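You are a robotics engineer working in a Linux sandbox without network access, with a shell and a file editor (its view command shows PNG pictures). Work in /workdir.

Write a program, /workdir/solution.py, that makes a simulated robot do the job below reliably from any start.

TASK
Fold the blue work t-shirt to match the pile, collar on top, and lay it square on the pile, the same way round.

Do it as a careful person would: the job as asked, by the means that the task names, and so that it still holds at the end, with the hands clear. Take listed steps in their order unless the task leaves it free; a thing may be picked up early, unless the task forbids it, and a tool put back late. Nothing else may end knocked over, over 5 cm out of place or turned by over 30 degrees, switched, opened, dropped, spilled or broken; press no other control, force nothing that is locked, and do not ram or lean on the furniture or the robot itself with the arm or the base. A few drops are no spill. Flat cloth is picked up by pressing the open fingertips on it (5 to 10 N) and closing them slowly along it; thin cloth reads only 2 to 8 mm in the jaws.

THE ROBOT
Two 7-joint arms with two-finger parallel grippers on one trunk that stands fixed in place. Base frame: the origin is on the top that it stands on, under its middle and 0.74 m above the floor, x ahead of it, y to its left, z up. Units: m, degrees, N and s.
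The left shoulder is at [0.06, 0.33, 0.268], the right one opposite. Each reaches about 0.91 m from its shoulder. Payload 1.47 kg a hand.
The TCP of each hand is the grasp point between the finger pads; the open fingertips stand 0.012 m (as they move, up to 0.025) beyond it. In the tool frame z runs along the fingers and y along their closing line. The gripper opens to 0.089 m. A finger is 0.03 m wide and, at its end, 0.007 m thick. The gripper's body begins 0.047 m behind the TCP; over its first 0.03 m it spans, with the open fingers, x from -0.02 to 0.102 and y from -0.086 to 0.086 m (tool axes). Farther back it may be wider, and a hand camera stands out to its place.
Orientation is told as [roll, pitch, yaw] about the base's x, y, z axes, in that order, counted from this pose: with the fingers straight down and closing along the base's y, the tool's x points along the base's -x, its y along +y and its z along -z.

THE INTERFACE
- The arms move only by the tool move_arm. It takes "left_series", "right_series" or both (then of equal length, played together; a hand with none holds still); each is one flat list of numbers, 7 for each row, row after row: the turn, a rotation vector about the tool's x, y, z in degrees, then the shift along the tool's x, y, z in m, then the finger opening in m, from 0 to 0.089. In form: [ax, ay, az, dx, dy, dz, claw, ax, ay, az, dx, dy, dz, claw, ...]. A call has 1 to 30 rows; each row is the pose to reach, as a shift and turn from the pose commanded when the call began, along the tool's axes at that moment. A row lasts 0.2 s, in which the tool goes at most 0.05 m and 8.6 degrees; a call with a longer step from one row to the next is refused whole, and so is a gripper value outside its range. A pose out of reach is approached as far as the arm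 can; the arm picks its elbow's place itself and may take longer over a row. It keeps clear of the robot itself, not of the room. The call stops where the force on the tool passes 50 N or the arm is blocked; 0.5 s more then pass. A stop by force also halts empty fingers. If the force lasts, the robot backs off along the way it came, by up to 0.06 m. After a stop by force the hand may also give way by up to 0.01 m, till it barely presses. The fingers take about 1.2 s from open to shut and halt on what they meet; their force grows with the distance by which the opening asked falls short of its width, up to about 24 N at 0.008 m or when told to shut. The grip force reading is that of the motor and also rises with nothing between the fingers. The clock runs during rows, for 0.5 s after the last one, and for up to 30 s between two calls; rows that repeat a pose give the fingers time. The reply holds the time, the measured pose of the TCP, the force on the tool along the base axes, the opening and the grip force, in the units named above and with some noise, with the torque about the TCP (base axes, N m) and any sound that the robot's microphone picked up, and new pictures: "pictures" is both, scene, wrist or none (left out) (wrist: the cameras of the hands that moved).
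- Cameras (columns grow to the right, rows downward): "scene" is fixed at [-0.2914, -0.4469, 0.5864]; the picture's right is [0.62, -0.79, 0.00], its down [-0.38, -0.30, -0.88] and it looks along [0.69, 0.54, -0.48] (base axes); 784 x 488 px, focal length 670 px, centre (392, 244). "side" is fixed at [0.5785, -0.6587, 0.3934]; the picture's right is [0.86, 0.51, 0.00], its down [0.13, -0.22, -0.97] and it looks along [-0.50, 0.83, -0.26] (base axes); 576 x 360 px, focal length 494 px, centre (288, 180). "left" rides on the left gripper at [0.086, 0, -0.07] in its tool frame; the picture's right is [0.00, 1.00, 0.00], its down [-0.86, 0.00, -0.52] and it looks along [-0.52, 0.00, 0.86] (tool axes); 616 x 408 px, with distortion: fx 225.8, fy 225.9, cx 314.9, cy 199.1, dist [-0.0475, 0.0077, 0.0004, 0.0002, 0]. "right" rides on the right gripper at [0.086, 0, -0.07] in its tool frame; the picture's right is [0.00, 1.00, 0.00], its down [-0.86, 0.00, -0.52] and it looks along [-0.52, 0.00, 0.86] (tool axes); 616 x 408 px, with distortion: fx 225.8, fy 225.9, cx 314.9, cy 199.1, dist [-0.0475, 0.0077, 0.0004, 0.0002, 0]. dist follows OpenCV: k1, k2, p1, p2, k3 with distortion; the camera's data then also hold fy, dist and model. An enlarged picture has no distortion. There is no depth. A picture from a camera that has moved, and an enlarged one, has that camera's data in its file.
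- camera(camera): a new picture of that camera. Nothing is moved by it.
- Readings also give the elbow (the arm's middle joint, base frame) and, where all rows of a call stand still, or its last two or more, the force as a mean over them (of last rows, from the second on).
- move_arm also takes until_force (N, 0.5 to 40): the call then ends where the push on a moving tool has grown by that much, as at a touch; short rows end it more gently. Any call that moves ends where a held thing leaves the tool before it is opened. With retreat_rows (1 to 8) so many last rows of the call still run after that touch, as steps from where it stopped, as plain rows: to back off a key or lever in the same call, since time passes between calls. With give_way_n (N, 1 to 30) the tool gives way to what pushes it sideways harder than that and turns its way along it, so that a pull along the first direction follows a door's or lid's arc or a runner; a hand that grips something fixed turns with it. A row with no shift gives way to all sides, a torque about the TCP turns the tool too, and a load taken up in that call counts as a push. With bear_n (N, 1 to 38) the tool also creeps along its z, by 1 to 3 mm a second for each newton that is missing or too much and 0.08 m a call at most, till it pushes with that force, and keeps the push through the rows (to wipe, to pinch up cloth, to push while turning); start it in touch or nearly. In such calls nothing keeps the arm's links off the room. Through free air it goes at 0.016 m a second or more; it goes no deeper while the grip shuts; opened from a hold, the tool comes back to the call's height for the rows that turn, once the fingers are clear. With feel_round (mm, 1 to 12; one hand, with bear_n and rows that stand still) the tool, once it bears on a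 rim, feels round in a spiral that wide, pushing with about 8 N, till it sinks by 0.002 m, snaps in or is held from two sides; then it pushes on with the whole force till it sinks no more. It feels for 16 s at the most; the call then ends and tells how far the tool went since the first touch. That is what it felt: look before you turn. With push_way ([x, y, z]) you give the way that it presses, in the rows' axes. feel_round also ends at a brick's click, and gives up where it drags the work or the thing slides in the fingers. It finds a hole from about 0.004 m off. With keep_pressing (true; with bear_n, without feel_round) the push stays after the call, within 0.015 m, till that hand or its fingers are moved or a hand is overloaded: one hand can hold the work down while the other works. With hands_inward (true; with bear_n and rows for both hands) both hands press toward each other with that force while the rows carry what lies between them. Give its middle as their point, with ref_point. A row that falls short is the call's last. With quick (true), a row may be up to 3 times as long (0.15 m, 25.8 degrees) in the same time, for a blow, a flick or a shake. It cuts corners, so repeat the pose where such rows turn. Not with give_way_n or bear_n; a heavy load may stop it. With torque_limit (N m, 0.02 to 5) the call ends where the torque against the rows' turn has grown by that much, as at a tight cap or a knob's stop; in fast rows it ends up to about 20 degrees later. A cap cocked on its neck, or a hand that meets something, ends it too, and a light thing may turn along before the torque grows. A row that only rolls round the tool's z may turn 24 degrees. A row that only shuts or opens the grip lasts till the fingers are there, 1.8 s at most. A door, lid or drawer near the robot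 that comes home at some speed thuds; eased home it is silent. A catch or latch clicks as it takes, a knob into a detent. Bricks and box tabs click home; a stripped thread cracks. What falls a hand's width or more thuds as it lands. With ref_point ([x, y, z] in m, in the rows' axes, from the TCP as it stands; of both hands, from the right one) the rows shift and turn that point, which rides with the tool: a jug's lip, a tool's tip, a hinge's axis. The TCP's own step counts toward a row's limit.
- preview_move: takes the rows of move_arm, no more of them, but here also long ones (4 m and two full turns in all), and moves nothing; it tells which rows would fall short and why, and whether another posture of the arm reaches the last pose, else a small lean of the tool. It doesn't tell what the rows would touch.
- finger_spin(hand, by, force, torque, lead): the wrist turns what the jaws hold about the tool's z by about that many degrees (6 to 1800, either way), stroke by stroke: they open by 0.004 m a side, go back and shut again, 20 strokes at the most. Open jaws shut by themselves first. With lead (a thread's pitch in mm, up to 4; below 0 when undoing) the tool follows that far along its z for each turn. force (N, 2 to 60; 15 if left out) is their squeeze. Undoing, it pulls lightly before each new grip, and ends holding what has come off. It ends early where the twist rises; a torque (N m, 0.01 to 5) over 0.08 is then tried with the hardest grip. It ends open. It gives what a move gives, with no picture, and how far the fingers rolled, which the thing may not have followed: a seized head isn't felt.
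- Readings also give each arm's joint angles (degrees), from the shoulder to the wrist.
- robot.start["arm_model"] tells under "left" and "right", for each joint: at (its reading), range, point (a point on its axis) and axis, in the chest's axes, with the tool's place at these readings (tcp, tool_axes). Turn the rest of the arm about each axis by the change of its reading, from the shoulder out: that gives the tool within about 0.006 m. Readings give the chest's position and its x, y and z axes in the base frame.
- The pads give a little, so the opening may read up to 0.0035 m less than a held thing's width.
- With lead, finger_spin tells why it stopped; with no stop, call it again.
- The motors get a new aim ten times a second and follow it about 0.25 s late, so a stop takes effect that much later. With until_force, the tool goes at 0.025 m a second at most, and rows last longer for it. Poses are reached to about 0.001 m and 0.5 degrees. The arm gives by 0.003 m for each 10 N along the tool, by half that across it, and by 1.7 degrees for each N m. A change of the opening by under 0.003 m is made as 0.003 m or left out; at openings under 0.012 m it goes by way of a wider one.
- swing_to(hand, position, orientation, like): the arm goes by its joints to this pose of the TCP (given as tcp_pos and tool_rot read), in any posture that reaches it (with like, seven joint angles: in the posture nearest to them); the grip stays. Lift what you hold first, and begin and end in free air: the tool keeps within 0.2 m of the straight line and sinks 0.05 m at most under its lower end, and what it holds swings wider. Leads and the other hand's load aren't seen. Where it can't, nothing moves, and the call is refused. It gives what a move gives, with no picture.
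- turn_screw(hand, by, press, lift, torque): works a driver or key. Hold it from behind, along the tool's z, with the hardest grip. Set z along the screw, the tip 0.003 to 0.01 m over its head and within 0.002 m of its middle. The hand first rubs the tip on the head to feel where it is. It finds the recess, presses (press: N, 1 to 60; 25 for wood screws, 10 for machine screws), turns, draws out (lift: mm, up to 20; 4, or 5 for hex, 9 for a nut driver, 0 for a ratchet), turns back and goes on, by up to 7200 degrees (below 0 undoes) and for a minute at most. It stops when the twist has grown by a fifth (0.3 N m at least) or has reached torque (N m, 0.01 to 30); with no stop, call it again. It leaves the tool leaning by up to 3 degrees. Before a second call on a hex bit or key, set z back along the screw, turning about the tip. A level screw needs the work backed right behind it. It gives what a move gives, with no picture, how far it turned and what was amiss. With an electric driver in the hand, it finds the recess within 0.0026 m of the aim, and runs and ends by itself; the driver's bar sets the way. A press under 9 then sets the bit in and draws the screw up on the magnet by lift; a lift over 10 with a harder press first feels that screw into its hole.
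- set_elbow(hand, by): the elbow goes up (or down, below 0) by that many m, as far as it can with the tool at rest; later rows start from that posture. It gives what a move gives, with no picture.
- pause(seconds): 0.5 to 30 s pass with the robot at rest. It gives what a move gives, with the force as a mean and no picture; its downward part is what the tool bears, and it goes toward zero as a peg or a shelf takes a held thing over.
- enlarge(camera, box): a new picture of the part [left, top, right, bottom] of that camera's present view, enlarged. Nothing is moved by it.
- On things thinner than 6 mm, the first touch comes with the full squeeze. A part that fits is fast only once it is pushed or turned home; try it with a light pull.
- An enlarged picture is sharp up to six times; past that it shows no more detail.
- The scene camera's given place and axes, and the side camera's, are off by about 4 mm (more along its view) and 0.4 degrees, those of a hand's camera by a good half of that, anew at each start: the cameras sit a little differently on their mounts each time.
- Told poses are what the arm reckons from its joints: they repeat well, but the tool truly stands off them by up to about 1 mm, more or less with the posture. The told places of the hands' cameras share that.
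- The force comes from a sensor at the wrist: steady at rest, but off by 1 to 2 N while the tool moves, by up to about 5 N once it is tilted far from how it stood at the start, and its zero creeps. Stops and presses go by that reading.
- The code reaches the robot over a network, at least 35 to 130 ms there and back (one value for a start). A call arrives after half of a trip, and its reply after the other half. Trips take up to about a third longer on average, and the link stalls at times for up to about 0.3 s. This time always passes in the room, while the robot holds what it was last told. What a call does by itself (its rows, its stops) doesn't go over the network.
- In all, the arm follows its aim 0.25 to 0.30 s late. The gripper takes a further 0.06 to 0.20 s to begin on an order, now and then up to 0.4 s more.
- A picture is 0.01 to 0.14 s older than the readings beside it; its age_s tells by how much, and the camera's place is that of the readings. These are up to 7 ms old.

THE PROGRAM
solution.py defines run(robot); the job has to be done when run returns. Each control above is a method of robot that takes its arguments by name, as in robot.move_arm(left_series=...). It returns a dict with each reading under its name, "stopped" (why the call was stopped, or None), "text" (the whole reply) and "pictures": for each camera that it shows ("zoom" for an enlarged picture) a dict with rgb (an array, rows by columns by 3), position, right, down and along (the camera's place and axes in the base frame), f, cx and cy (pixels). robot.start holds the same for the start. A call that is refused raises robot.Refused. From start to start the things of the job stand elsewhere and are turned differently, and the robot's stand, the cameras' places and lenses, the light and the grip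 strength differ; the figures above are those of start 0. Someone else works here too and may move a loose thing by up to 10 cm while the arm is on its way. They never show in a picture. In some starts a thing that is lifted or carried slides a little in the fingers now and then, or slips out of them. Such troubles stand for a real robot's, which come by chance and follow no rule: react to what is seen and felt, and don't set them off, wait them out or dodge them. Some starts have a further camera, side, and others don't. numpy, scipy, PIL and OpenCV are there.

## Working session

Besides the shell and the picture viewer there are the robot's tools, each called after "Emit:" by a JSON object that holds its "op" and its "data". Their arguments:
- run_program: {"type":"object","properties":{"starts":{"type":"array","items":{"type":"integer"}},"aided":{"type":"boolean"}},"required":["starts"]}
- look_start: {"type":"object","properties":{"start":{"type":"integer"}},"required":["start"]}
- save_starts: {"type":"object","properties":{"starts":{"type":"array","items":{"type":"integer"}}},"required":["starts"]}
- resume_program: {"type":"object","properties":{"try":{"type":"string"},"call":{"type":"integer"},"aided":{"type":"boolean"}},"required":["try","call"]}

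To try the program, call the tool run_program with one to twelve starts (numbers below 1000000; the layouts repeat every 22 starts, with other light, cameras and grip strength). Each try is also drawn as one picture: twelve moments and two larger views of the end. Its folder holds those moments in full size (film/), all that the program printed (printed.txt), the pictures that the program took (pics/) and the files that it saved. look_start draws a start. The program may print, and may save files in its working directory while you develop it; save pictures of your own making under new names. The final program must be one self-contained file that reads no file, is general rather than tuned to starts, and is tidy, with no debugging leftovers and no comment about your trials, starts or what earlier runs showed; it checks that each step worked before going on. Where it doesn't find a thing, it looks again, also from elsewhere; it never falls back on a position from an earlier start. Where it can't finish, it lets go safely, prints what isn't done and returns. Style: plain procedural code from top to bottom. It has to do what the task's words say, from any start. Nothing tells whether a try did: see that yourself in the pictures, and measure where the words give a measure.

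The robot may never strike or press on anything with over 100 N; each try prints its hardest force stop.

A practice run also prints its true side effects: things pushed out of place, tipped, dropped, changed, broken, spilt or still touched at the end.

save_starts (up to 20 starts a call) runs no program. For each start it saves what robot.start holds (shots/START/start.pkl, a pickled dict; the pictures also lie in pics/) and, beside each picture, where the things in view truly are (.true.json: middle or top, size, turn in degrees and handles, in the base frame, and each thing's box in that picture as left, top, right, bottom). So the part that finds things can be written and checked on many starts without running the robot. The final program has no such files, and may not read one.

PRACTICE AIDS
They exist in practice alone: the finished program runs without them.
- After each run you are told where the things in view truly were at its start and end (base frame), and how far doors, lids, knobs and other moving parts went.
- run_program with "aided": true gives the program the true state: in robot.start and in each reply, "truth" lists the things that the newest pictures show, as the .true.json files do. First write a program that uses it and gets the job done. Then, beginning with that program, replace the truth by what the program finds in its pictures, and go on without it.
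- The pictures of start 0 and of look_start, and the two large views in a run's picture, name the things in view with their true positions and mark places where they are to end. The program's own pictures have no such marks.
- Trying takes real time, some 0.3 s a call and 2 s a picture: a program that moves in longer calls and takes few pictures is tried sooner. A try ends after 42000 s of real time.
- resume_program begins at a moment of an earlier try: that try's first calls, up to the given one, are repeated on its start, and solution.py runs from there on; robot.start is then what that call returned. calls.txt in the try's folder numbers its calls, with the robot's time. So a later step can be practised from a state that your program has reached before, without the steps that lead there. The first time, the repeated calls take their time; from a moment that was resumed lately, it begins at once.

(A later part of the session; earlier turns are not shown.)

```bash
cd /workdir && cat src/d_see.py src/e_route.py
```

```text
# ---------------------------------------------------------------- seeing

BLUE = 0.15


def seen_at(picture, values, places, height):
    """Values over a hand's picture, read at places of that height; NaN out of view and behind the open jaws."""
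    rays = np.concatenate([places, np.full(places.shape[:-1] + (1,), height)], -1) - picture["position"]
    depth = np.maximum(rays @ picture["along"], 1e-3)
    x, y = np.clip(rays @ picture["right"] / depth, -2.5, 2.5), np.clip(rays @ picture["down"] / depth, -1.5, 1.5)
    hidden = (y > 0.74) | ((y > 0.16) & (np.abs(x) > 0.3) & (np.abs(x) < 0.55 + 1.4 * y))
    k1, k2, p1, p2, k3 = picture.get("dist", [0] * 5)
    square = x * x + y * y
    scale = 1 + square * (k1 + square * (k2 + square * k3))
    column = picture["cx"] + picture["f"] * (x * scale + 2 * p1 * x * y + p2 * (square + 2 * x * x))
    row = picture["cy"] + picture.get("fy", picture["f"]) * (y * scale + p1 * (square + 2 * y * y) + 2 * p2 * x * y)
    read = ndimage.map_coordinates(values, [row - 0.5, column - 0.5], order=1, cval=np.nan)
    return np.where(hidden, np.nan, read)


def blueness(picture, places, height):
    red, _, blue = np.moveaxis(picture["rgb"].astype(float), 2, 0)
    return seen_at(picture, (blue - red) / (blue + red + 20), places, height)


def blend(pictures, layers, places):
    """One map from a map per picture, each counting most straight under its camera; zero where none sees."""
    weights = np.array([np.isfinite(layer) / (0.05 + ((places - picture["position"][:2]) ** 2).sum(-1)) ** 3
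                        for picture, layer in zip(pictures, layers)])
    return (weights * np.nan_to_num(layers)).sum(0) / np.maximum(weights.sum(0), 1e-9)


def blue_map(pictures, places, height):
    return blend(pictures, [blueness(picture, places, height) for picture in pictures], places)


def best_rectangle(scores, size):
    """The frame of the rectangle of that size that gathers the most of a map over the grid, and its mean."""
    def best_at(angle):
        frame = np.array([0.3, 0.0, angle])
        cells = np.float32((from_frame(frame, patch) - GRID[0, 0]) / CELL)
        means = cv2.blur(cv2.remap(smooth, cells[..., 1], cells[..., 0], cv2.INTER_LINEAR), window,
                         borderType=cv2.BORDER_CONSTANT)
        return means.max(), *from_frame(frame, patch[means >= means.max() - 1e-4].mean(0)), angle

    step = 0.005
    smooth = cv2.GaussianBlur(np.float32(scores), (0, 0), 1.5)
    patch = np.stack(np.meshgrid(*[np.arange(-1.1, 1.1, step)] * 2, indexing="ij"), -1)
    window = tuple(int(side / step) // 2 * 2 + 1 for side in size[::-1])
    rough = max(best_at(angle) for angle in range(0, 180, 2))[3]
    mean, *frame = max(best_at(angle) for angle in rough + np.arange(-2, 2.1, 0.5))
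    return np.array(frame), mean


def find_table(pictures):
    """The table is the rectangle across whose edges the warm colour of the wood falls off most."""
    slopes = []
    for picture in pictures:
        tint = blueness(picture, GRID, 0.0)
        slope = np.gradient(ndimage.gaussian_filter(np.where(tint > BLUE, np.nan, tint), 2), CELL)
        slopes.append(slope / np.hypot(np.hypot(*slope), 3.0))
    outflow = sum(np.gradient(blend(pictures, [slope[axis] for slope in slopes], GRID), CELL, axis=axis)
                  for axis in (0, 1))
    frame, mean = best_rectangle(outflow, TABLE)
    return frame, mean * TABLE.prod() / (2 * TABLE.sum())


def find_space(pictures):
    """How far each cell lies inside the space for the arms: the table, and beside it where the grainy floor shows."""
    table = outside(KNOWN["table"], TABLE, GRID)
    clear = table < 0.02
    for picture in pictures:
        light = np.log(picture["rgb"].sum(-1) + 30.0)
        grain = ndimage.median_filter(np.abs(ndimage.gaussian_laplace(light, 1.2))[::2, ::2], 7)
        grain = seen_at(picture, cv2.resize(grain, light.shape[::-1]), GRID, 0.0)
        clear |= grain > 1.25 * np.nanmedian(grain[table < 0])
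    clear = ndimage.gaussian_filter(clear * 1.0, 0.015 / CELL) > 0.5
    free = (table < 0) | (ndimage.distance_transform_edt(clear) * CELL > 0.04)
    return ndimage.gaussian_filter(ndimage.distance_transform_edt(free) - ndimage.distance_transform_edt(~free), 3) * CELL


def find_pile(pictures):
    """The pile is the blue rectangle; its frame points to the collar, away from the lettering."""
    tint = blue_map(pictures, GRID, PILE_HEIGHT - 0.01)
    frame, filled = best_rectangle(ndimage.binary_fill_holes(tint > BLUE), FOLDED)
    inner = outside(frame, FOLDED, GRID) < -0.045
    printed = inner & (tint < 0.7 * np.median(tint[inner]))
    if printed.sum() < 50:
        return frame, 0.0
    if to_frame(frame, GRID[printed])[:, 0].mean() > 0:
        frame[2] = wrapped(frame[2] + 180)
    return frame, filled


def find_shirt(pictures, height):
    """The cells that the shirt covers: the largest blue patch on the table beside the pile."""
    tint = blue_map(pictures, GRID, height)
    tint[(outside(KNOWN["table"], TABLE, GRID) > 0.04) | (outside(KNOWN["pile"], FOLDED, GRID) < 0.025)] = 0
    patches, count = ndimage.label(ndimage.binary_opening(tint > BLUE, iterations=2))
    areas = np.bincount(patches.ravel())[1:] * CELL ** 2
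    if not count or areas.max() < 0.02:
        raise Setback("the shirt is not to be seen on the table")
    return ndimage.binary_fill_holes(patches == 1 + areas.argmax())


def farthest(cloth, angle):
    """The point of the shirt that lies farthest toward a bearing."""
    points = GRID[cloth]
    reach = points @ heading(angle)
    return points[reach > reach.max() - CELL].mean(0)


def far_ends(cloth):
    """Places just inside the two ends of the shirt that lie farthest apart."""
    points = GRID[cloth]
    angle = max(range(0, 180, 3), key=lambda angle: np.ptp(points @ heading(angle)))
    ends = [farthest(cloth, angle), farthest(cloth, angle + 180)]
    return np.array([points[np.linalg.norm(points - end, axis=1) < 0.048].mean(0) for end in ends])


def hem_corners(cloth, angle):
    """The corners of a hem that lies toward a bearing: the one to the left of that way, then the other."""
    return np.array([farthest(cloth, angle + 32), farthest(cloth, angle - 32)])


def edge_along(cloth, start, angle):
    """Where the shirt ends, going from a place on it toward a bearing."""
    ray = start + np.arange(0, 0.5, 0.001)[:, None] * heading(angle)
    return ray[np.argmax(looked_up(cloth * 1.0, ray) < 0.5)]


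def find_print(pictures, area, height):
    """The frame of the chest print within an area: the middle of its lettering, pointing to the yellow emblem."""
    tint = blue_map(pictures, GRID[area], height)
    places, pale = GRID[area][tint < 0.72 * np.median(tint)], tint[tint < 0.72 * np.median(tint)]
    if len(places) < 200 or pale.min() > -0.05:
        return None
    emblem = np.median(places[pale < pale.min() / 2], 0)
    letters = places[np.linalg.norm(places - emblem, axis=1) > 0.045]
    counts = [(np.sum(np.abs((letters - emblem) @ heading(angle) + 0.058) < 0.014), angle) for angle in range(360)]
    letters = letters[np.abs((letters - emblem) @ heading(max(counts)[1]) + 0.058) < 0.02]
    if len(letters) < 100:
        return None
    across = np.linalg.svd(letters - letters.mean(0), full_matrices=False)[2][1]
    frame = np.array([*letters.mean(0), bearing(across * np.sign(across @ (emblem - letters.mean(0))))])
    frame[:2] = from_frame(frame, (0, np.percentile(to_frame(frame, letters)[:, 1], [2, 98]).mean()))
    return frame


# ---------------------------------------------------------------- routes for two hands with the shirt

HOVER = 0.13


def free_room(places, overhang):
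    """How far places lie from the pile, the robot's feet and a line that far beyond the table's edges."""
    room = np.minimum(overhang - outside(KNOWN["table"], TABLE, places), outside(KNOWN["pile"], FOLDED - 0.03, places) - 0.01)
    for x, y, _, radius in STAND_BALLS[STAND_BALLS[:, 2] < 0.15]:
        room = np.minimum(room, np.linalg.norm(places - (x, y), axis=-1) - radius + 0.01)
    return room


def mirrored(points):
    return np.array([(ahead, sign * aside) for ahead, aside in points for sign in (1, -1)])


def places_for(outline, stations, ahead, count, overhang=0.0):
    """Good frames, pointing roughly to the bearing ahead, for laying cloth down; each with a cost.

    The outline of the cloth and the stations of the hands are given for the frame's left half.
    """
    spots, step, half = GRID[::3, ::3], 3 * CELL, 80
    room = np.float32(free_room(spots, overhang))
    inside = room > 0
    found = []
    for off in range(-60, 61, 5):
        corners = np.int32(np.round(from_frame((0, 0, ahead + off), mirrored(outline)) / step + half))
        shape = cv2.fillConvexPoly(np.zeros((2 * half + 1,) * 2, np.uint8), cv2.convexHull(corners), 1).T
        gaps = cv2.erode(room, shape)[inside]
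        frames = np.c_[spots[inside], np.full(len(gaps), ahead + off)]
        hands = from_frame(frames[:, None], mirrored(stations) * [1, heading(ahead)[0]]).reshape(len(gaps), -1, 2, 2)
        reach = np.linalg.norm(hands - KNOWN["shoulders"], axis=-1)
        strain = ((0.21 / reach) ** 4 + (reach / 0.62) ** 8
                  + (np.maximum(0.05 - outside(KNOWN["pile"], FOLDED, hands), 0) / 0.02) ** 2
                  + (np.maximum(0.09 - looked_up(KNOWN["space"], hands), 0) / 0.03) ** 2)
        costs = (np.maximum(0.035 - gaps, 0) / 0.012) ** 2 + strain.sum((1, 2)) + (off / 35) ** 2
        found.append((costs.min(), off, frames[costs.argmin()]))
    chosen = []
    for cost, _, frame in sorted(found):
        if all(abs(frame[2] - other[2]) >= 20 and cost < least + 8 for least, other in chosen):
            chosen.append((cost, frame))
    return chosen[:count]


def hands_at(frame, ahead, spread):
    """Places for the two hands, side by side across a frame."""
    return left_first(from_frame(frame, mirrored([(ahead, spread / 2)])))


def left_first(points):
    return points[np.argsort(-points[:, 1])]


def stop(points, height, facing, firmness):
    """Aims for both hands; their facings count from the line that runs from the right hand to the left."""
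    line = bearing(points[0] - points[1])
    return np.array([aim((*point, height), line + turn, firmness) for point, turn in zip(points, facing)])


def part_way(first, last, share):
    """Two hands' places on the way between two pairs of places; they turn so that the arms don't cross."""
    lines = np.array([first[0] - first[1], last[0] - last[1]])
    shares = np.array([1 - share, share])
    line = heading(90 + shares @ wrapped(bearing(lines) - 90)) * (shares @ np.linalg.norm(lines, axis=1))
    return shares @ [first.mean(0), last.mean(0)] + np.outer([0.5, -0.5], line)


def route(points, facing, pinching, lift, frame, lay):
    """The legs of one handling: down to two points, up through (share of the way, height),
    along a frame through (ahead, height, spread), and away."""
    laid = [(hands_at(frame, ahead, spread), height) for ahead, height, spread in lay]
    return {"hover": [stop(points, HOVER, facing, LEAVING)],
            "down": [stop(points, height, facing, pinching) for height in (0.06, 0.008)],
            "lift": [stop(part_way(points, laid[0][0], share), height, facing, CARRYING) for share, height in lift]
            + [stop(*laid[0], facing, LAYING)],
            "lay": [stop(*each, facing, LAYING) for each in laid[1:]],
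            "away": [stop(laid[-1][0], laid[-1][1] + 0.1, facing, LEAVING)]}


def ranked(routes, keep=4):
    """Solve routes, each given with a cost of its own and a tag; the best first, as cost, legs of postures, tag."""
    trials = []
    for price, legs, tag in routes:
        aims = np.concatenate(list(legs.values()))
        cost, run = solve(aims, first_guess(aims), 8)
        trials.append((price + cost, price, aims, run, legs, tag))
    plans = []
    for _, price, aims, run, legs, tag in sorted(trials, key=lambda trial: trial[0])[:keep]:
        cost, run = solve(aims, run, 40)
        parts = np.split(run, np.cumsum([len(leg) for leg in legs.values()]))
        plans.append((price + cost, dict(zip(legs, parts)), tag))
    return sorted(plans, key=lambda plan: plan[0])


def sleeve_route(ends, facing, frame, spread):
    lift = [(0.12, 0.13), (0.35, 0.27), (0.6, 0.40), (0.85, 0.50)]
    lay = [(-0.05, 0.56, spread), (0.07, 0.43, spread), (0.19, 0.31, spread - 0.01),
           (0.25, 0.20, min(spread, 0.56)), (0.27, 0.08, min(spread, 0.48))]
    return route(ends, facing, PLUCKING, lift, frame, lay)


def sleeve_routes(ends):
    """Routes for laying the hem open; the tag is the hands' facing and the frame that points from hem to collar."""
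    outline = [(-0.02, 0.25), (0.22, 0.3), (0.28, 0.25)]
    stations = [(-0.04, 0.3), (0.02, 0.215), (0.19, 0.3), (0.26, 0.25)]
    return [(price, sleeve_route(ends, facing, frame, np.linalg.norm(ends[0] - ends[1])), (facing, frame))
            for price, frame in places_for(outline, stations, 0, 1) + places_for(outline, stations, 180, 1)
            for facing in itertools.product((0, -90, 180), repeat=2)]


def hem_routes(corners, ahead):
    lift = [(0.05, 0.14), (0.2, 0.30), (0.45, 0.46), (0.72, 0.61)]
    lay = [(0.018, 0.71, 0.43), (0.14, 0.56, 0.43), (0.26, 0.41, 0.43), (0.135, 0.285, 0.43),
           (0.24, 0.18, 0.43), (0.35, 0.07, 0.43), (0.355, 0.02, 0.43)]
    outline = [(-0.015, 0.07), (0.06, 0.2), (0.12, 0.27), (0.25, 0.29), (0.38, 0.24)]
    stations = [(0.05, 0.215), (0.135, 0.215), (0.35, 0.215)]
    facing = (ahead + 90, ahead + 90)
    return [(price, route(left_first(corners), np.add(facing, twists), PLUCKING, lift, frame, lay), frame)
            for price, frame in places_for(outline, stations, ahead, 3, 0.01)
            for twists in itertools.product((45, -45), repeat=2)]


def strip_routes(fold_lines):
    """Routes for the side folds from the ends (shoulder, hem) of the left and the right fold line.

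    The tag is the frame of the strip to be, pointing to its collar.
    """
    lift = [(0.05, 0.13), (0.25, 0.27), (0.5, 0.38), (0.75, 0.46)]
    lay = [(0.078, 0.51, 0.61), (-0.037, 0.392, 0.61), (-0.152, 0.275, 0.61), (-0.012, 0.15, 0.61), (0.118, 0.015, 0.61)]
    outline = [(-0.16, 0.2), (-0.14, 0.325), (0.14, 0.325), (0.16, 0.2)]
    stations = [(-0.152, 0.305), (0.118, 0.305)]
    routes = []
    for price, frame in places_for(outline, stations, 0, 2, 0.03) + places_for(outline, stations, 180, 2, 0.03):
        for sign, points in zip((1, -1), fold_lines):
            strip = frame - [0, 0, 90 * sign]
            held = points if heading(strip[2])[1] > 0 else points[::-1]
            routes += [(price, route(held, facing, PINCHING, lift, frame, lay), strip)
                       for facing in itertools.product((0, 180), repeat=2)]
    return routes


def pile_routes(crease, early=0):
    """Routes from two points on the strip's crease (its left, its right) onto the pile.

    The hand that comes from afar lets go that many stops before the end.
    """
    pile = KNOWN["pile"]
    frame = pile + [0, 0, 180]
    spread = np.linalg.norm(crease[0] - crease[1]) - 0.004
    order = np.argsort(-to_frame(pile, KNOWN["shoulders"])[:, 1])
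    far = np.linalg.norm(KNOWN["shoulders"] - pile[:2], axis=1).argmax()
    lift = [(0, 0.2), (0.08, 0.37), (0.3, 0.435), (0.55, 0.435), (0.8, 0.435)]
    lay = [(ahead, PILE_HEIGHT + height, spread) for ahead, height in
           [(-0.18, 0.375), (-0.09, 0.275), (0, 0.185), (0.06, 0.125), (0.095, 0.09), (0.125, 0.06), (0.155, 0.03)]]
    routes = []
    for facing in itertools.product((0, 180), repeat=2):
        legs = route(crease[order], facing, PINCHING, lift, frame, lay)
        for aims, shoulder in itertools.product(legs["lift"][2:-1], KNOWN["shoulders"]):
            away = aims[:, :2].mean(0) - shoulder
            aims[:, :2] += away * max(0.27 / np.linalg.norm(away) - 1, 0)
        if early:
            waiting = legs["lay"][-early - 1][far]
            for aims in legs["lay"][-early:] + legs["away"]:
                aims[far] = aim(waiting[:3] + [0, 0, 0.07], waiting[3], LEAVING)
        routes.append((8 * early, legs, (far, early)))
    return routes
```

```bash
cd /workdir && cat src/f_steps.py dev/log.py dev/x_dry.py tools/build.sh
```

```text
# ---------------------------------------------------------------- the steps

def survey():
    """Find the table, the space for the arms and the pile."""
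    for side, angles in zip((1, 0), posture_for(rest_aims())[::-1]):
        swing(side, angles)
    pictures = hand_pictures()
    follow(posture_for(rest_aims(32))[None])
    pictures += hand_pictures()
    KNOWN["table"], contrast = find_table(pictures)
    KNOWN["space"] = find_space(pictures)
    KNOWN["pile"], filled = find_pile(pictures)
    if contrast < 0.1 or filled < 0.82:
        raise Setback("the table or the pile is not to be seen")


def view_of_pile():
    """A picture from straight above the pile."""
    way = KNOWN["pile"][:2] - KNOWN["shoulders"]
    side = np.linalg.norm(way, axis=1).argmin()
    aims = rest_aims()
    facing = bearing(way[side])
    aims[side] = aim((*KNOWN["pile"][:2] - 0.06 * heading(facing), 0.47), facing, LOOKING, 15)
    aims[1 - side, 5:] = LEAVING
    travel(posture_for(aims))
    return hand_pictures([side])


def measure_pile():
    """Take the pile's place and turn anew, from the print on its top shirt."""
    lettering = find_print(view_of_pile(), outside(KNOWN["pile"], FOLDED, GRID) < -0.03, PILE_HEIGHT)
    if lettering is None:
        raise Setback("the pile is not where it was")
    KNOWN["pile"] = np.array([*from_frame(lettering, (0.07, 0)), lettering[2]])


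def approach(plans, cloth):
    """Hover over the cloth for the best plan that the robot finds in reach; gives its legs and tag."""
    misses = []
    for _, legs, tag in plans:
        travel(legs["hover"][0])
        misses.append(shortfall(np.concatenate(list(legs.values())[1:]), (0, 1)))
        if misses[-1] < 0.008:
            break
    else:
        if min(misses) > 0.04:
            raise Setback("the arms do not reach")
        _, legs, tag = plans[np.argmin(misses)]
        travel(legs["hover"][0])
    for side, picture in enumerate(hand_pictures()):
        near = np.linalg.norm(GRID - arm_chain(side, legs["down"][:, side])[2][-1, :2], axis=-1) < 0.08
        tint = blueness(picture, GRID[near], 0.008)
        if np.mean(((tint > BLUE) != cloth[near])[np.isfinite(tint)]) > 0.25:
            raise Setback("the shirt has been moved")
    return legs, tag


def take(legs, opening, least):
    KNOWN["jaws"][:] = opening
    follow(legs["down"], pace=0.02)
    pinch(opening)
    check_grip(least)
    follow(legs["lift"])
    check_grip(least)


def let_go(legs):
    set_jaws([0.035])
    follow(legs["away"])
    rest()


def open_hem():
    """Hang the shirt from its two ends, draw it taut and lay it down; gives the bearing of its hem."""
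    cloth = find_shirt(hand_pictures(), 0.012)
    ends = left_first(far_ends(cloth))
    legs, (facing, frame) = approach(ranked(sleeve_routes(ends)), cloth)
    take(legs, 0.045, 0.0015)
    wide = np.array([stop(hands_at(frame, -0.05, spread), 0.56, facing, LAYING) for spread in (0.6, 0.65)])
    run = solve(wide, np.array([readings("joint angles")] * 2), movable=[[False], [True]])[1]
    call("move_arm", **rows_through(run[1:], (0, 1), 0.01, 8), until_force=4)
    tips = [place + FINGERTIP * axes[:, 2] for place, axes in map(pose_now, (0, 1))]
    aims = sleeve_route(ends, facing, frame, np.linalg.norm(tips[0] - tips[1]) - 0.015)
    run = solve(np.concatenate([aims["lift"][-1:], aims["lay"], aims["away"]]),
                np.concatenate([[readings("joint angles")], legs["lay"], legs["away"]]),
                movable=np.arange(len(legs["lay"]) + 2)[:, None] > 0)[1]
    follow(run[1:-1])
    let_go({"away": run[-1:]})
    return frame[2] + 180


def lay_flat(hem, ahead):
    """Hang the shirt from its hem and lay it down, collar first; gives the hem's bearing and whether the front is up."""
    cloth = find_shirt(hand_pictures(), 0.004)
    corners = hem_corners(cloth, hem)
    if not 0.36 < np.linalg.norm(corners[0] - corners[1]) < SHIRT_WIDTH + 0.04:
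        raise Setback("the hem does not lie open")
    hem = bearing(corners[0] - corners[1]) - 90
    points = corners - 0.032 * heading(hem + np.array([45, -45]))
    legs, frame = approach(ranked(hem_routes(points, ahead)), cloth)
    take(legs, 0.04, 0.0015)
    call("pause", seconds=0.5)
    follow(legs["lay"][:2])
    chest = np.linalg.norm(GRID - from_frame(frame, (0.18, 0)), axis=-1) < 0.08
    front_up = any(np.sum(blueness(picture, GRID[chest], 0.005) < -0.15) > 15 for picture in hand_pictures())
    follow(legs["lay"][2:3])
    follow(legs["lay"][3:])
    let_go(legs)
    return frame[2], front_up


def crease_of(strip, behind):
    return from_frame(strip, mirrored([(-behind, 0.078)]))


def fold_sides(hem):
    """Fold both sides of the flat shirt under it."""
    cloth = find_shirt(hand_pictures(), 0.004)
    corners = hem_corners(cloth, hem)
    collar = bearing(corners[0] - corners[1]) + 90
    neck = np.array([farthest(cloth, collar + 12), farthest(cloth, collar - 12)])
    width = np.linalg.norm(corners[0] - corners[1])
    if (abs(width - SHIRT_WIDTH) > 0.06 or not 0.11 < np.linalg.norm(neck[0] - neck[1]) < 0.19
            or abs(wrapped(bearing(neck[0] - neck[1]) - 90 - collar)) > 15):
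        raise Setback("the shirt does not lie flat")
    top = (*neck.mean(0), bearing(neck[0] - neck[1]) - 90)
    bottom = (*corners.mean(0), collar)
    lines = [np.array([edge_along(cloth, from_frame(top, (-0.1, aside)), top[2]) - 0.021 * heading(top[2]),
                       edge_along(cloth, from_frame(bottom, (0.06, aside)), collar + 180) + 0.021 * heading(collar)])
             for aside in (0.135, -0.135)]
    routes = strip_routes(lines)
    onward = {strip: ranked(pile_routes(crease_of(strip, 0.03), 2), 1)[0][0] for strip in {tuple(tag) for _, _, tag in routes}}
    legs, _ = approach(ranked([(price + onward[tuple(tag)], legs, tag) for price, legs, tag in routes]), cloth)
    take(legs, 0.04, 0.0015)
    call("pause", seconds=0.5)
    follow(legs["lay"][:2])
    follow(legs["lay"][2:3])
    follow(legs["lay"][3:])
    let_go(legs)


def lay_on_pile():
    """Halve the strip by lifting it at its crease, and lay it on the pile."""
    measure_pile()
    rest()
    pictures = hand_pictures()
    cloth = find_shirt(pictures, 0.008)
    lettering = find_print(pictures, ndimage.distance_transform_edt(cloth) * CELL > 0.02, 0.012)
    if lettering is None:
        raise Setback("the front of the folded shirt is not on top")
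    sides = np.array([[edge_along(cloth, from_frame(lettering, (ahead, 0)), lettering[2] + turn) for turn in (90, -90)]
                      for ahead in np.linspace(-0.3, 0.14, 12)])
    slope, aside = np.polyfit(*to_frame(lettering, sides.mean(1)).T, 1)
    strip = np.array([*from_frame(lettering, (0, aside)), lettering[2] + np.degrees(slope)])
    crease = crease_of(strip, 0.112)
    legs, (far, early) = approach(ranked([each for early in range(4) for each in pile_routes(crease, early)]), cloth)
    take(legs, 0.07, 0.005)
    call("pause", seconds=0.5)
    follow(legs["lay"][:len(legs["lay"]) - early])
    if early:
        set_jaws([0.035], [far])
        follow(legs["lay"][-early:][:1], [far])
        follow(legs["lay"][-early:])
    let_go(legs)


def begin(robot):
    chest = np.array(robot.start["chest position"])
    arms = [{name: np.array(value, float) for name, value in robot.start["arm_model"][hand].items()} for hand in HANDS]
    KNOWN.update(robot=robot, reply=robot.start, chest=chest, arms=arms, jaws=np.full(2, WIDE_OPEN),
                 shoulders=np.array([(chest + arm["point"][0])[:2] for arm in arms]),
                 space=np.ones(GRID.shape[:2]), pile=np.array([9.0, 9.0, 0.0]))


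def run(robot):
    begin(robot)
    survey()
    measure_pile()
    rest()
    hem = open_hem()
    hem, front_up = lay_flat(hem, 0 if heading(KNOWN["pile"][2])[0] < 0 else 180)
    fold_sides(hem)
    lay_on_pile()
    view_of_pile()


# ================= development wrapper
import builtins, pickle, time, traceback
DEV = {"n": 0, "calls": 0, "step": ""}
np.set_printoptions(linewidth=200, suppress=True, precision=3)

def log(*a):
    with open("log.txt", "a") as f:
        builtins.print("[%d %.0f]" % (DEV["calls"], KNOWN["reply"]["time"]), *a, file=f)

def keep(p, name, truth=None):
    DEV["n"] += 1
    q = dict(p); q["truth"] = truth; q["rgb"] = cv2.imencode(".png", p["rgb"])[1]
    q["known"] = {k: KNOWN.get(k) for k in ("table", "pile")}
    pickle.dump(q, open("s%03d_%s_%s.pkl" % (DEV["n"], DEV["step"], name), "wb"))

_call = call
def call(control, **a):
    try:
        r = _call(control, **a)
    except Exception as e:
        DEV["calls"] += 1
        log("REFUSED", control, a.get("hand"), np.round(a.get("like", 0)), str(e)[:300]); raise
    DEV["calls"] += 1
    if r.get("stopped"): log("STOPPED", control, r["stopped"])
    for k in r:
        if "reach" in k or "short" in k: log("  !!", control, k, str(r[k])[:400])
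        if "sound" in k and r[k]: log("  sound", r[k])
    if control in ("camera", "enlarge"):
        for k, p in r["pictures"].items():
            keep(p, DEV.get("tag", "") + k + ("T" if p["position"][2] > 0.53 and k in HANDS and KNOWN["jaws"].min() > .08 else ""), r.get("truth"))
    return r

def snap(tag):
    DEV["tag"] = tag + "_"
    for c in DEV["cams"]: call("camera", camera=c)
    DEV["tag"] = ""

def wrap(name, before=None, after=None):
    f = globals()[name]
    def g(*a, **k):
        if before: before(*a, **k)
        t = time.process_time(); r = f(*a, **k); DEV["dt"] = time.process_time() - t
        if after: after(r, *a, **k)
        return r
    g.__name__ = name; g.__doc__ = f.__doc__
    globals()[name] = g

def _tips(): return np.array([p + FINGERTIP * R[:, 2] for p, R in map(pose_now, (0, 1))])

def _followed(r, postures, sides=(0, 1), **k):
    want = np.array([arm_chain(i, postures[-1:, i])[2][0] for i in (0, 1)])
    log(" at", *_tips(), "err", np.linalg.norm(_tips() - want, axis=1), "dq", np.abs(readings("joint angles") - postures[-1]).max(1).round(), "w", readings("gripper_width") * 1000, "F", np.linalg.norm(readings("ft_force"), axis=1).round())
    if KNOWN["jaws"].min() < 0.01: snap("z%02d" % (100 * _tips()[0, 2]))
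wrap("follow", after=_followed)
wrap("pinch", after=lambda r, *a, **k: log(" pinched", *_tips(), readings("gripper_width") * 1000))
wrap("ranked", after=lambda r, routes, keep=4: keep > 1 and log(" plans", len(routes), "%.1fs" % DEV["dt"], [round(p[0]) for p in r], r[0][2]))
for _n in ("find_table", "find_pile", "find_print", "far_ends", "hem_corners", "shortfall"):
    wrap(_n, after=lambda r, *a, _n=_n, **k: log(" ", _n, str(r).replace("\n", "")))

def _enter(n):
    def f(*a, **k):
        DEV["step"] = n
        log("==", n, a, "wall %d" % (time.time() - DEV["t0"]))
        pickle.dump(({k: v for k, v in KNOWN.items() if k not in ("robot", "reply", "space")}, np.float16(KNOWN["space"]), a), open("known_%d.pk" % DEV["calls"], "wb"))
    return f
for _n in [n for n in ("survey", "open_hem", "lay_flat", "fold_sides", "lay_on_pile", "square_up", "recover") if n in globals()]:
    wrap(_n, _enter(_n), lambda r, *a, _n=_n, **k: log("   ->", _n, r))

_run = run
def run(robot):
    DEV["t0"] = time.time()
    DEV["cams"] = [c for c in ("scene", "side") if c in robot.start["pictures"]] or ["scene"]
    KNOWN["reply"] = robot.start
    try:
        globals().get("experiment", _run)(robot)
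    except Exception:
        log(traceback.format_exc())
    log("END wall %d" % (time.time() - DEV["t0"]))

def experiment(robot):
    begin(robot); survey(); measure_pile()
    side = HANDS[np.linalg.norm(KNOWN["pile"][:2] - KNOWN["shoulders"], axis=1).argmin()]
    call("enlarge", camera=side, box=[135, 0, 495, 240])
    rest()
    def tryit(plans):
        for c, legs, tag in plans[:2]:
            try:
                travel(legs["hover"][0])
                log(" hover dq", np.abs(readings("joint angles") - legs["hover"][0]).max(1))
                if shortfall(np.concatenate(list(legs.values())[1:]), (0, 1)) < .008: break
            except robot.Refused: pass
        return legs, tag
    cloth = find_shirt(hand_pictures(), 0.012); ends = left_first(far_ends(cloth))
    _, (_, f1) = tryit(ranked(sleeve_routes(ends))); rest()
    _, f2 = tryit(ranked(hem_routes(hands_at(f1, .02, .435), 0 if heading(KNOWN["pile"][2])[0] < 0 else 180))); rest()
    routes = strip_routes([from_frame(f2, [(.06, k * .135), (.36, k * .135)]) for k in (-1, 1)])
    onward = {strip: ranked(pile_routes(crease_of(strip, 0.03), 2), 1)[0][0] for strip in {tuple(tag) for _, _, tag in routes}}
    _, f3 = tryit(ranked([(price + onward[tuple(tag)], legs, tag) for price, legs, tag in routes])); rest()
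    legs, tag = tryit(ranked([each for early in range(4) for each in pile_routes(crease_of(f3, .03), early)]))
    follow(legs["lift"]); snap("far"); follow(legs["lay"][:2]); snap("mid"); follow(legs["lay"][2:]); snap("end"); follow(legs["away"]); rest()
cd /workdir; cat src/*.py > /tmp/main.py
if [ "$1" = final ]; then cp /tmp/main.py solution.py; else cat /tmp/main.py dev/log.py $@ > solution.py; fi
python3 -m pyflakes solution.py 2>/dev/null; python3 -c "import solution" && wc -l /tmp/main.py; rm -rf __pycache__
```

```bash
cd /workdir && tail -12 runs/015_start7/log.txt | cut -c1-200; grep -v "^ " runs/015_start8/log.txt | cut -c1-200; ls runs/015_start3 runs/015_start3/* | head -60; cat tools/viz.py tools/sheet.py tools/orth.py tools/plantest.py tools/fake.py
```

```text
[36 115]  hover dq [0.769 5.025]
[37 115]   !! preview_move every row is in reach 
[37 115]   shortfall 0.0
[39 122]  plans 16 6.8s [21, 24, 27, 29] (np.int64(1), 0)
[41 133]  hover dq [1.575 2.35 ]
[42 133]   !! preview_move every row is in reach 
[42 133]   shortfall 0.0
[43 140]  at [0.405 0.658 0.435] [0.404 0.505 0.436] err [0.003 0.002] dq [6. 3.] w [88.7 88.7] F [0. 1.]
[46 142]  at [0.221 0.655 0.245] [0.225 0.503 0.244] err [0.001 0.001] dq [2. 6.] w [88.7 88.7] F [0. 1.]
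[49 146]  at [0.069 0.65  0.09 ] [0.072 0.498 0.09 ] err [0.002 0.001] dq [52.  3.] w [88.7 88.7] F [1. 1.]
[52 149]  at [0.068 0.653 0.188] [0.081 0.506 0.189] err [0.    0.003] dq [50.  4.] w [88.7 88.7] F [0. 1.]
[58 164] END wall 361
[0 0] == survey () wall 0
[5 9]  at [0.379 0.24  0.525] [ 0.38  -0.24   0.525] err [0.001 0.   ] dq [4. 5.] w [88.8 88.8] F [1. 1.]
[7 9]   find_table (array([ 0.236,  0.111, 89.5  ]), np.float64(0.6463222729532342))
[7 9]   find_pile (array([   0.354,   -0.26 , -171.5  ]), np.float32(0.9256412))
[7 9]    -> survey None
[12 24] STOPPED swing_to stopped (right hand): the arm was blocked (forearm on something outside); the commanded pose is now the measured one
[12 24] Traceback (most recent call last):
<run_path>.Setback: a swing was stopped: stopped (right hand): the arm was blocked (forearm on something outside); the commanded pose is now the measured one

[12 24] END wall 56
runs/015_start3/calls.txt
runs/015_start3/film.png
runs/015_start3/known_0.pk
runs/015_start3/log.txt
runs/015_start3/printed.txt
runs/015_start3/s001_survey_leftT.pkl
runs/015_start3/s002_survey_rightT.pkl
runs/015_start3/s003_survey_leftT.pkl
runs/015_start3/s004_survey_rightT.pkl
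runs/015_start3/solution.py

runs/015_start3:
calls.txt
film
film.png
known_0.pk
log.txt
pics
printed.txt
s001_survey_leftT.pkl
s002_survey_rightT.pkl
s003_survey_leftT.pkl
s004_survey_rightT.pkl
solution.py

runs/015_start3/film:
00_0s.png
01_0s.png
02_7s.png
03_7s.png
04_7s.png
05_7s.png
06_17s.png
07_17s.png
08_17s.png
09_17s.png
10_20s.png
11_20s.png

runs/015_start3/pics:
000_left.json
000_left.png
000_right.json
000_right.png
000_scene.json
000_scene.png
000_side.json
000_side.png
004_left.json
004_left.png
005_right.json
005_right.png
007_left.json
007_left.png
008_right.json
008_right.png
import pickle, numpy as np, cv2, glob
def load(f):
    p=pickle.load(open(f,'rb')); 
    if p['rgb'].ndim<3: p['rgb']=cv2.imdecode(p['rgb'],1)
    return p
def project(p,P):
    d=np.asarray(P)-p['position']; z=d@p['along']; x=(d@p['right'])/np.maximum(z,1e-6); y=(d@p['down'])/np.maximum(z,1e-6)
    bad=(z<=0.01)|(x*x+y*y>4)
    if 'dist' in p:
        k1,k2,p1,p2,k3=p['dist']; r=np.minimum(x*x+y*y,9); g=1+k1*r+k2*r*r+k3*r**3
        x,y=x*g+2*p1*x*y+p2*(r+2*x*x), y*g+p1*(r+2*y*y)+2*p2*x*y
    u=p['cx']+p['f']*x; v=p['cy']+p.get('fy',p['f'])*y
    return np.where(bad,-1e4,u),np.where(bad,-1e4,v)
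def ortho(p,x0=-0.45,x1=1.0,y0=-0.9,y1=0.9,res=0.004,z=0.0,grid=0.1):
    X,Y=np.meshgrid(np.arange(x1,x0,-res),np.arange(y1,y0,-res),indexing='ij')
    u,v=project(p,np.stack([X,Y,np.full_like(X,z)],-1))
    im=cv2.remap(p['rgb'],(u-.5).astype('f4'),(v-.5).astype('f4'),cv2.INTER_CUBIC)
    if grid:
        for x in np.arange(np.ceil(x0/grid)*grid,x1,grid):
            for y in np.arange(np.ceil(y0/grid)*grid,y1,grid):
                cv2.circle(im,(int(round((y1-y)/res)),int(round((x1-x)/res))),2 if abs(x)<1e-6 or abs(y)<1e-6 else 1,(255,0,0),-1)
    return im
def tile(ims,n,f):
    h=max(i.shape[0] for i in ims); w=max(i.shape[1] for i in ims)
    ims=[np.pad(i,((0,h-i.shape[0]),(0,w-i.shape[1]),(0,0))) for i in ims]
    while len(ims)%n: ims.append(np.zeros_like(ims[0]))
    cv2.imwrite(f,np.vstack([np.hstack(ims[i:i+n]) for i in range(0,len(ims),n)])[...,::-1],[1,92])
def label(im,t):
    im=np.ascontiguousarray(im); cv2.putText(im,str(t),(5,20),0,.6,(0,0,0),4); cv2.putText(im,str(t),(5,20),0,.6,(255,255,0),1); return im
def marks(p,im=None,s=1):
    im=p['rgb'].copy() if im is None else im
    for t in p.get('truth') or []:
        if t['name'].startswith('blue'):
            for k,P in enumerate(t['own_corners']+[t['neck']]):
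                u,v=project(p,np.array(P)); c=(int(u*s),int(v*s))
                cv2.circle(im,c,3,(255,0,0),-1); cv2.putText(im,'0123N'[k],(c[0]+4,c[1]),0,.5,(255,0,0),1)
    return im
import sys; sys.path.insert(0,'tools')
from viz import *
import os
d=sys.argv[1]; pat=sys.argv[2] if len(sys.argv)>2 else 's[0-9]*'; n=int(sys.argv[3]) if len(sys.argv)>3 else 4; W=int(sys.argv[4]) if len(sys.argv)>4 else 1800
ims=[]
for f in sorted(sum([glob.glob(f'runs/{d}/{q}.pkl') for q in pat.split(',')],[])):
    p=load(f); s=(W//n)/p['rgb'].shape[1]
    im=cv2.resize(p['rgb'],None,fx=s,fy=s,interpolation=cv2.INTER_AREA)
    ims.append(label(marks(p,im,s),f.split('/')[1].split('_')[1][5:]+' '+os.path.basename(f)[:-4]))
tile(ims,n,'view/a.jpg')
import sys,os; sys.path.insert(0,'/workdir/tools')
from viz import *
d=sorted(os.listdir('runs'))[-1] if sys.argv[1]=='-' else sys.argv[1]
box=[float(v) for v in sys.argv[3].split(',')] if len(sys.argv)>3 else [0,0.7,-0.45,0.45,0.0012,0.006]
fs=sorted(glob.glob(f'runs/{d}/{sys.argv[2]}.pkl'))
tile([label(ortho(load(f),*box),os.path.basename(f)) for f in fs],min(2,len(fs)),'view/b.jpg')
import sys,time,pickle,os; sys.path.insert(0,'tools')
os.environ['OPENBLAS_NUM_THREADS']='1'; os.environ['OMP_NUM_THREADS']='1'
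import viz
exec(''.join(open('src/'+f).read() for f in ('a_head.py','b_plan.py','c_move.py','d_see.py','e_route.py')))
np.set_printoptions(linewidth=200,suppress=True)
st=pickle.load(open('shots/0/start.pkl','rb')); TR=pickle.load(open('dev/truth.pkl','rb'))
KNOWN.update(chest=np.array(st['chest position']),arms=[{k:np.array(v,float) for k,v in st['arm_model'][h].items()} for h in HANDS])
KNOWN['shoulders']=np.array([a['point'][0,:2] for a in KNOWN['arms']])
TA=dict(A=(.138,-.187,90),B=(.303,-.173,135),b=(.236,-.17,135),C=(.26,.185,90),D=(.238,.11,90))
LAY={0:('A',.17,-.62,90),6:('A',.17,-.6,95),10:('A',.13,-.59,88),1:('B',.596,-.427,127),5:('B',.547,-.457,142),9:('B',.641,-.33,134),11:('B',.582,-.392,129),12:('B',.559,-.438,128),15:('b',.558,-.352,140),16:('b',.528,-.394,124),18:('B',.578,-.427,131),19:('B',.563,-.407,139),21:('B',.54,-.445,123),
2:('C',.234,.57,-94),7:('C',.22,.58,-90),17:('C',.26,.58,-87),3:('D',.36,-.25,96),4:('D',.36,-.254,90),8:('D',.35,-.26,99),13:('D',.36,-.25,83),14:('D',.36,-.23,87),20:('D',.35,-.24,98)}
def setup(s):
    k,x,y,a=LAY[s]; KNOWN['table']=np.array(TA[k],float); KNOWN['pile']=np.array([x,y,wrapped(a+90)],float)
    KNOWN['space']=find_space([viz.load('runs/005_start%d/top_%s.pkl'%(dict(A=0,B=1,b=16,C=2,D=3)[k],h)) for h in HANDS])
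NAMES=sum([[h+n for n in ['tip']*3+['level']+['twist']*2+['lean']*3+['lim%d'%i for i in range(1,8)]+['reg']*2+['low%d'%i for i in range(16)]+['edge%d'%i for i in range(3,16)]+['stand%d'%i for i in range(2,16)]+['self%d'%i for i in range(7,16)]] for h in 'LR'],[])+['stretch']+['cross%d'%i for i in range(16)]
def room_gap(run):
    T=KNOWN['table']; p=to_frame(T,KNOWN['pile'][:2]); su=np.sign(p[0]); sv=np.sign(heading(KNOWN['pile'][2])@heading(T[2]+90))
    r=np.r_[ARM_BALLS[:,3],HAND_BALLS[:,3]]; w=[];c=[]
    for i in (0,1):
        pl,_,tip,tool=arm_chain(i,run[:,i]); b=to_frame(T,arm_balls(pl,tip,tool))*[su,sv]
        w.append((.62-b[...,0]-r).min()); c.append((np.hypot(np.maximum(b[...,0]+.4,0),np.maximum(.38-b[...,1],0))-r).min())
    return round(min(w),3),round(min(c),3)
def report(name,routes,verbose=False):
    t=time.process_time(); routes=[(p,l,(tag,l,p)) for p,l,tag in routes]; P=ranked(routes); cost,legs,(tag,al,price)=P[0]
    run=np.concatenate(list(legs.values())); aims=np.concatenate(list(al.values())); F=faults(run,aims)**2
    top=sorted([(F[:,j].sum(),NAMES[j],F[:,j].argmax()) for j in range(F.shape[1])])[::-1][:5]
    err=max(np.linalg.norm(arm_chain(i,run[:,i])[2]-aims[:,i,:3],axis=1)[aims[:,i,5]>=100].max() for i in (0,1))
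    fac=wrapped(aims[2,:,3]-bearing(aims[2,0,:2]-aims[2,1,:2])).round()
    lean=[int(np.degrees(np.arcsin(arm_chain(i,run[2:3,i])[3][0,2,0]))) for i in (0,1)]
    print(' ',name,'n=%d %.1fs'%(len(routes),time.process_time()-t),[round(p[0]) for p in P],'price %.0f'%price,np.round(tag,2),'fac',fac,'lean',lean,'err %.3f'%err,'room',*room_gap(run),' '.join('%s@%d:%.0f'%(n,k,v) for v,n,k in top if v>1))
    if verbose: print(np.c_[run[:,0],run[:,1],F.sum(1)].round().astype(int))
    return tag,legs
if __name__=='__main__':
  for s in map(int,sys.argv[2].split(',')):
    setup(s); print(s,LAY[s]); w=sys.argv[1]; v='v' in w
    oc=np.array(TR[s]['blue work t-shirt'][s]['own_corners'])[2:,:2]; ends=oc+(oc[::-1]-oc)*.04
    f1=report('P1',sleeve_routes(ends),v)[0] if '1' in w else sleeve_routes(ends)[0][2]
    R=hem_routes(hands_at(f1,.02,.435),0 if heading(KNOWN['pile'][2])[0]<0 else 180)
    f2=report('P2',R,v)[0] if '2' in w else R[0][2]
    R=strip_routes([from_frame(f2,[(.06,k*.135),(.36,k*.135)]) for k in (-1,1)])
    f3=report('P3',R,v)[0] if '3' in w else R[0][2]
    if '4' in w:
        for turn in (0,180):
            for early in ((0,2) if LAY[s][0]=='C' else (0,)): report('P4 %d'%wrapped(f3[2]+turn),pile_routes(from_frame(f3+[0,0,turn],[(-.03,.075),(-.03,-.075)]),early),v)
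# kinematic stand-in for the robot: checks that the program runs through
import sys,os,pickle; sys.path[:0]=['/workdir','/workdir/tools']
os.environ['OPENBLAS_NUM_THREADS']='1'
import viz, numpy as np, solution as S
from scipy.spatial.transform import Rotation
s=int(sys.argv[1]); os.makedirs('/tmp/fake',exist_ok=True); os.chdir('/tmp/fake'); os.system('rm -f *')
class R:
    class Refused(Exception): pass
    start=pickle.load(open(f'/workdir/shots/{s}/start.pkl','rb')); r=dict(start)
    def swing_to(o,hand,position,orientation,like):
        o.r.update({hand+'_tcp_pos':position,hand+'_tool_rot':orientation,hand+'_joint angles':like}); return dict(o.r)
    def move_arm(o,**a):
        for i,h in enumerate(S.HANDS):
            if h+'_series' in a:
                rows=np.reshape(a[h+'_series'],(-1,7)); assert len(rows)<=30
                assert np.linalg.norm(np.diff(np.r_[[[0,0,0]],rows[:,3:6]],axis=0),axis=1).max()<.05
                p,A=S.pose_now(i); o.r[h+'_tcp_pos']=p+A@rows[-1,3:6]
                o.r[h+'_tool_rot']=Rotation.from_matrix(A@Rotation.from_rotvec(rows[-1,:3],degrees=True).as_matrix()*[-1,1,-1]).as_euler('xyz',degrees=True)
                o.r[h+'_gripper_width']=max(rows[-1,6],.007)
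        return dict(o.r)
    def camera(o,camera,box=None): return {'pictures':{camera:viz.load(f'/workdir/runs/005_start{s}/top_{camera}.pkl') if camera in S.HANDS else o.start['pictures'][camera]}}
    enlarge=camera
    def pause(o,seconds): return dict(o.r)
    def preview_move(o,**a): return {'text':'every row is in reach'}
S.run(R()); print(open('log.txt').read())
```

View /workdir/runs/015_start3/film.png

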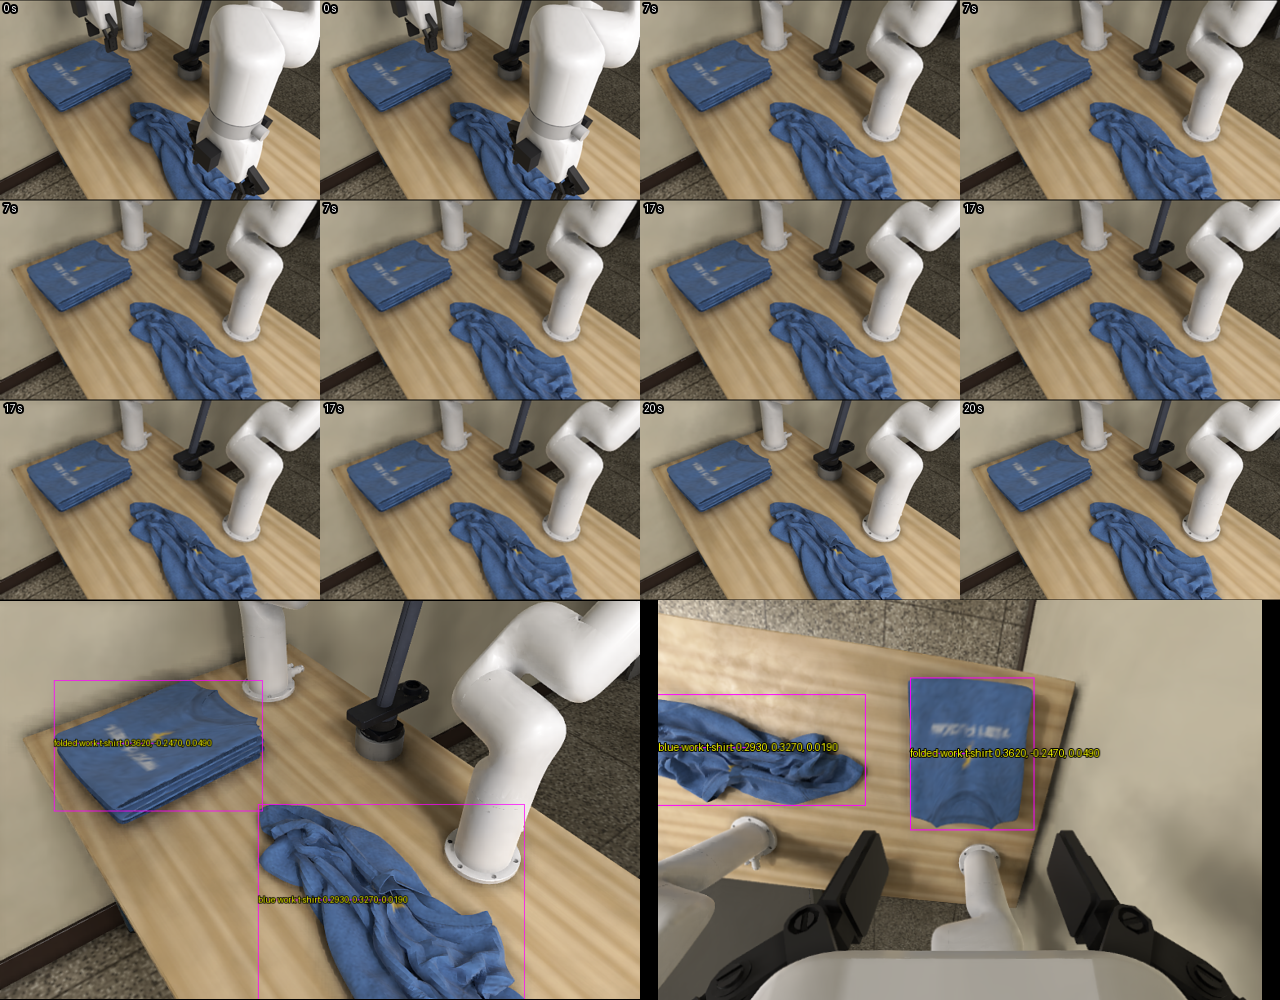

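```bash
cd /workdir && cat runs/015_start3/calls.txt | cut -c1-400; cat runs/015_start8/calls.txt | cut -c1-400; cat runs/015_start3/printed.txt
```

```text
1 3.9 s swing_to
2 7.2 s swing_to
3 7.3 s camera
4 7.4 s camera
5 9.2 s move_arm
6 9.3 s camera
7 9.4 s camera
8 17.4 s swing_to
9 19.8 s swing_to
1 4.0 s swing_to
2 7.4 s swing_to
3 7.5 s camera
4 7.7 s camera
5 9.4 s move_arm
6 9.5 s camera
7 9.7 s camera
8 18.1 s swing_to
9 19.2 s swing_to
10 20.2 s swing_to
11 21.3 s swing_to
12 23.8 s swing_to
```

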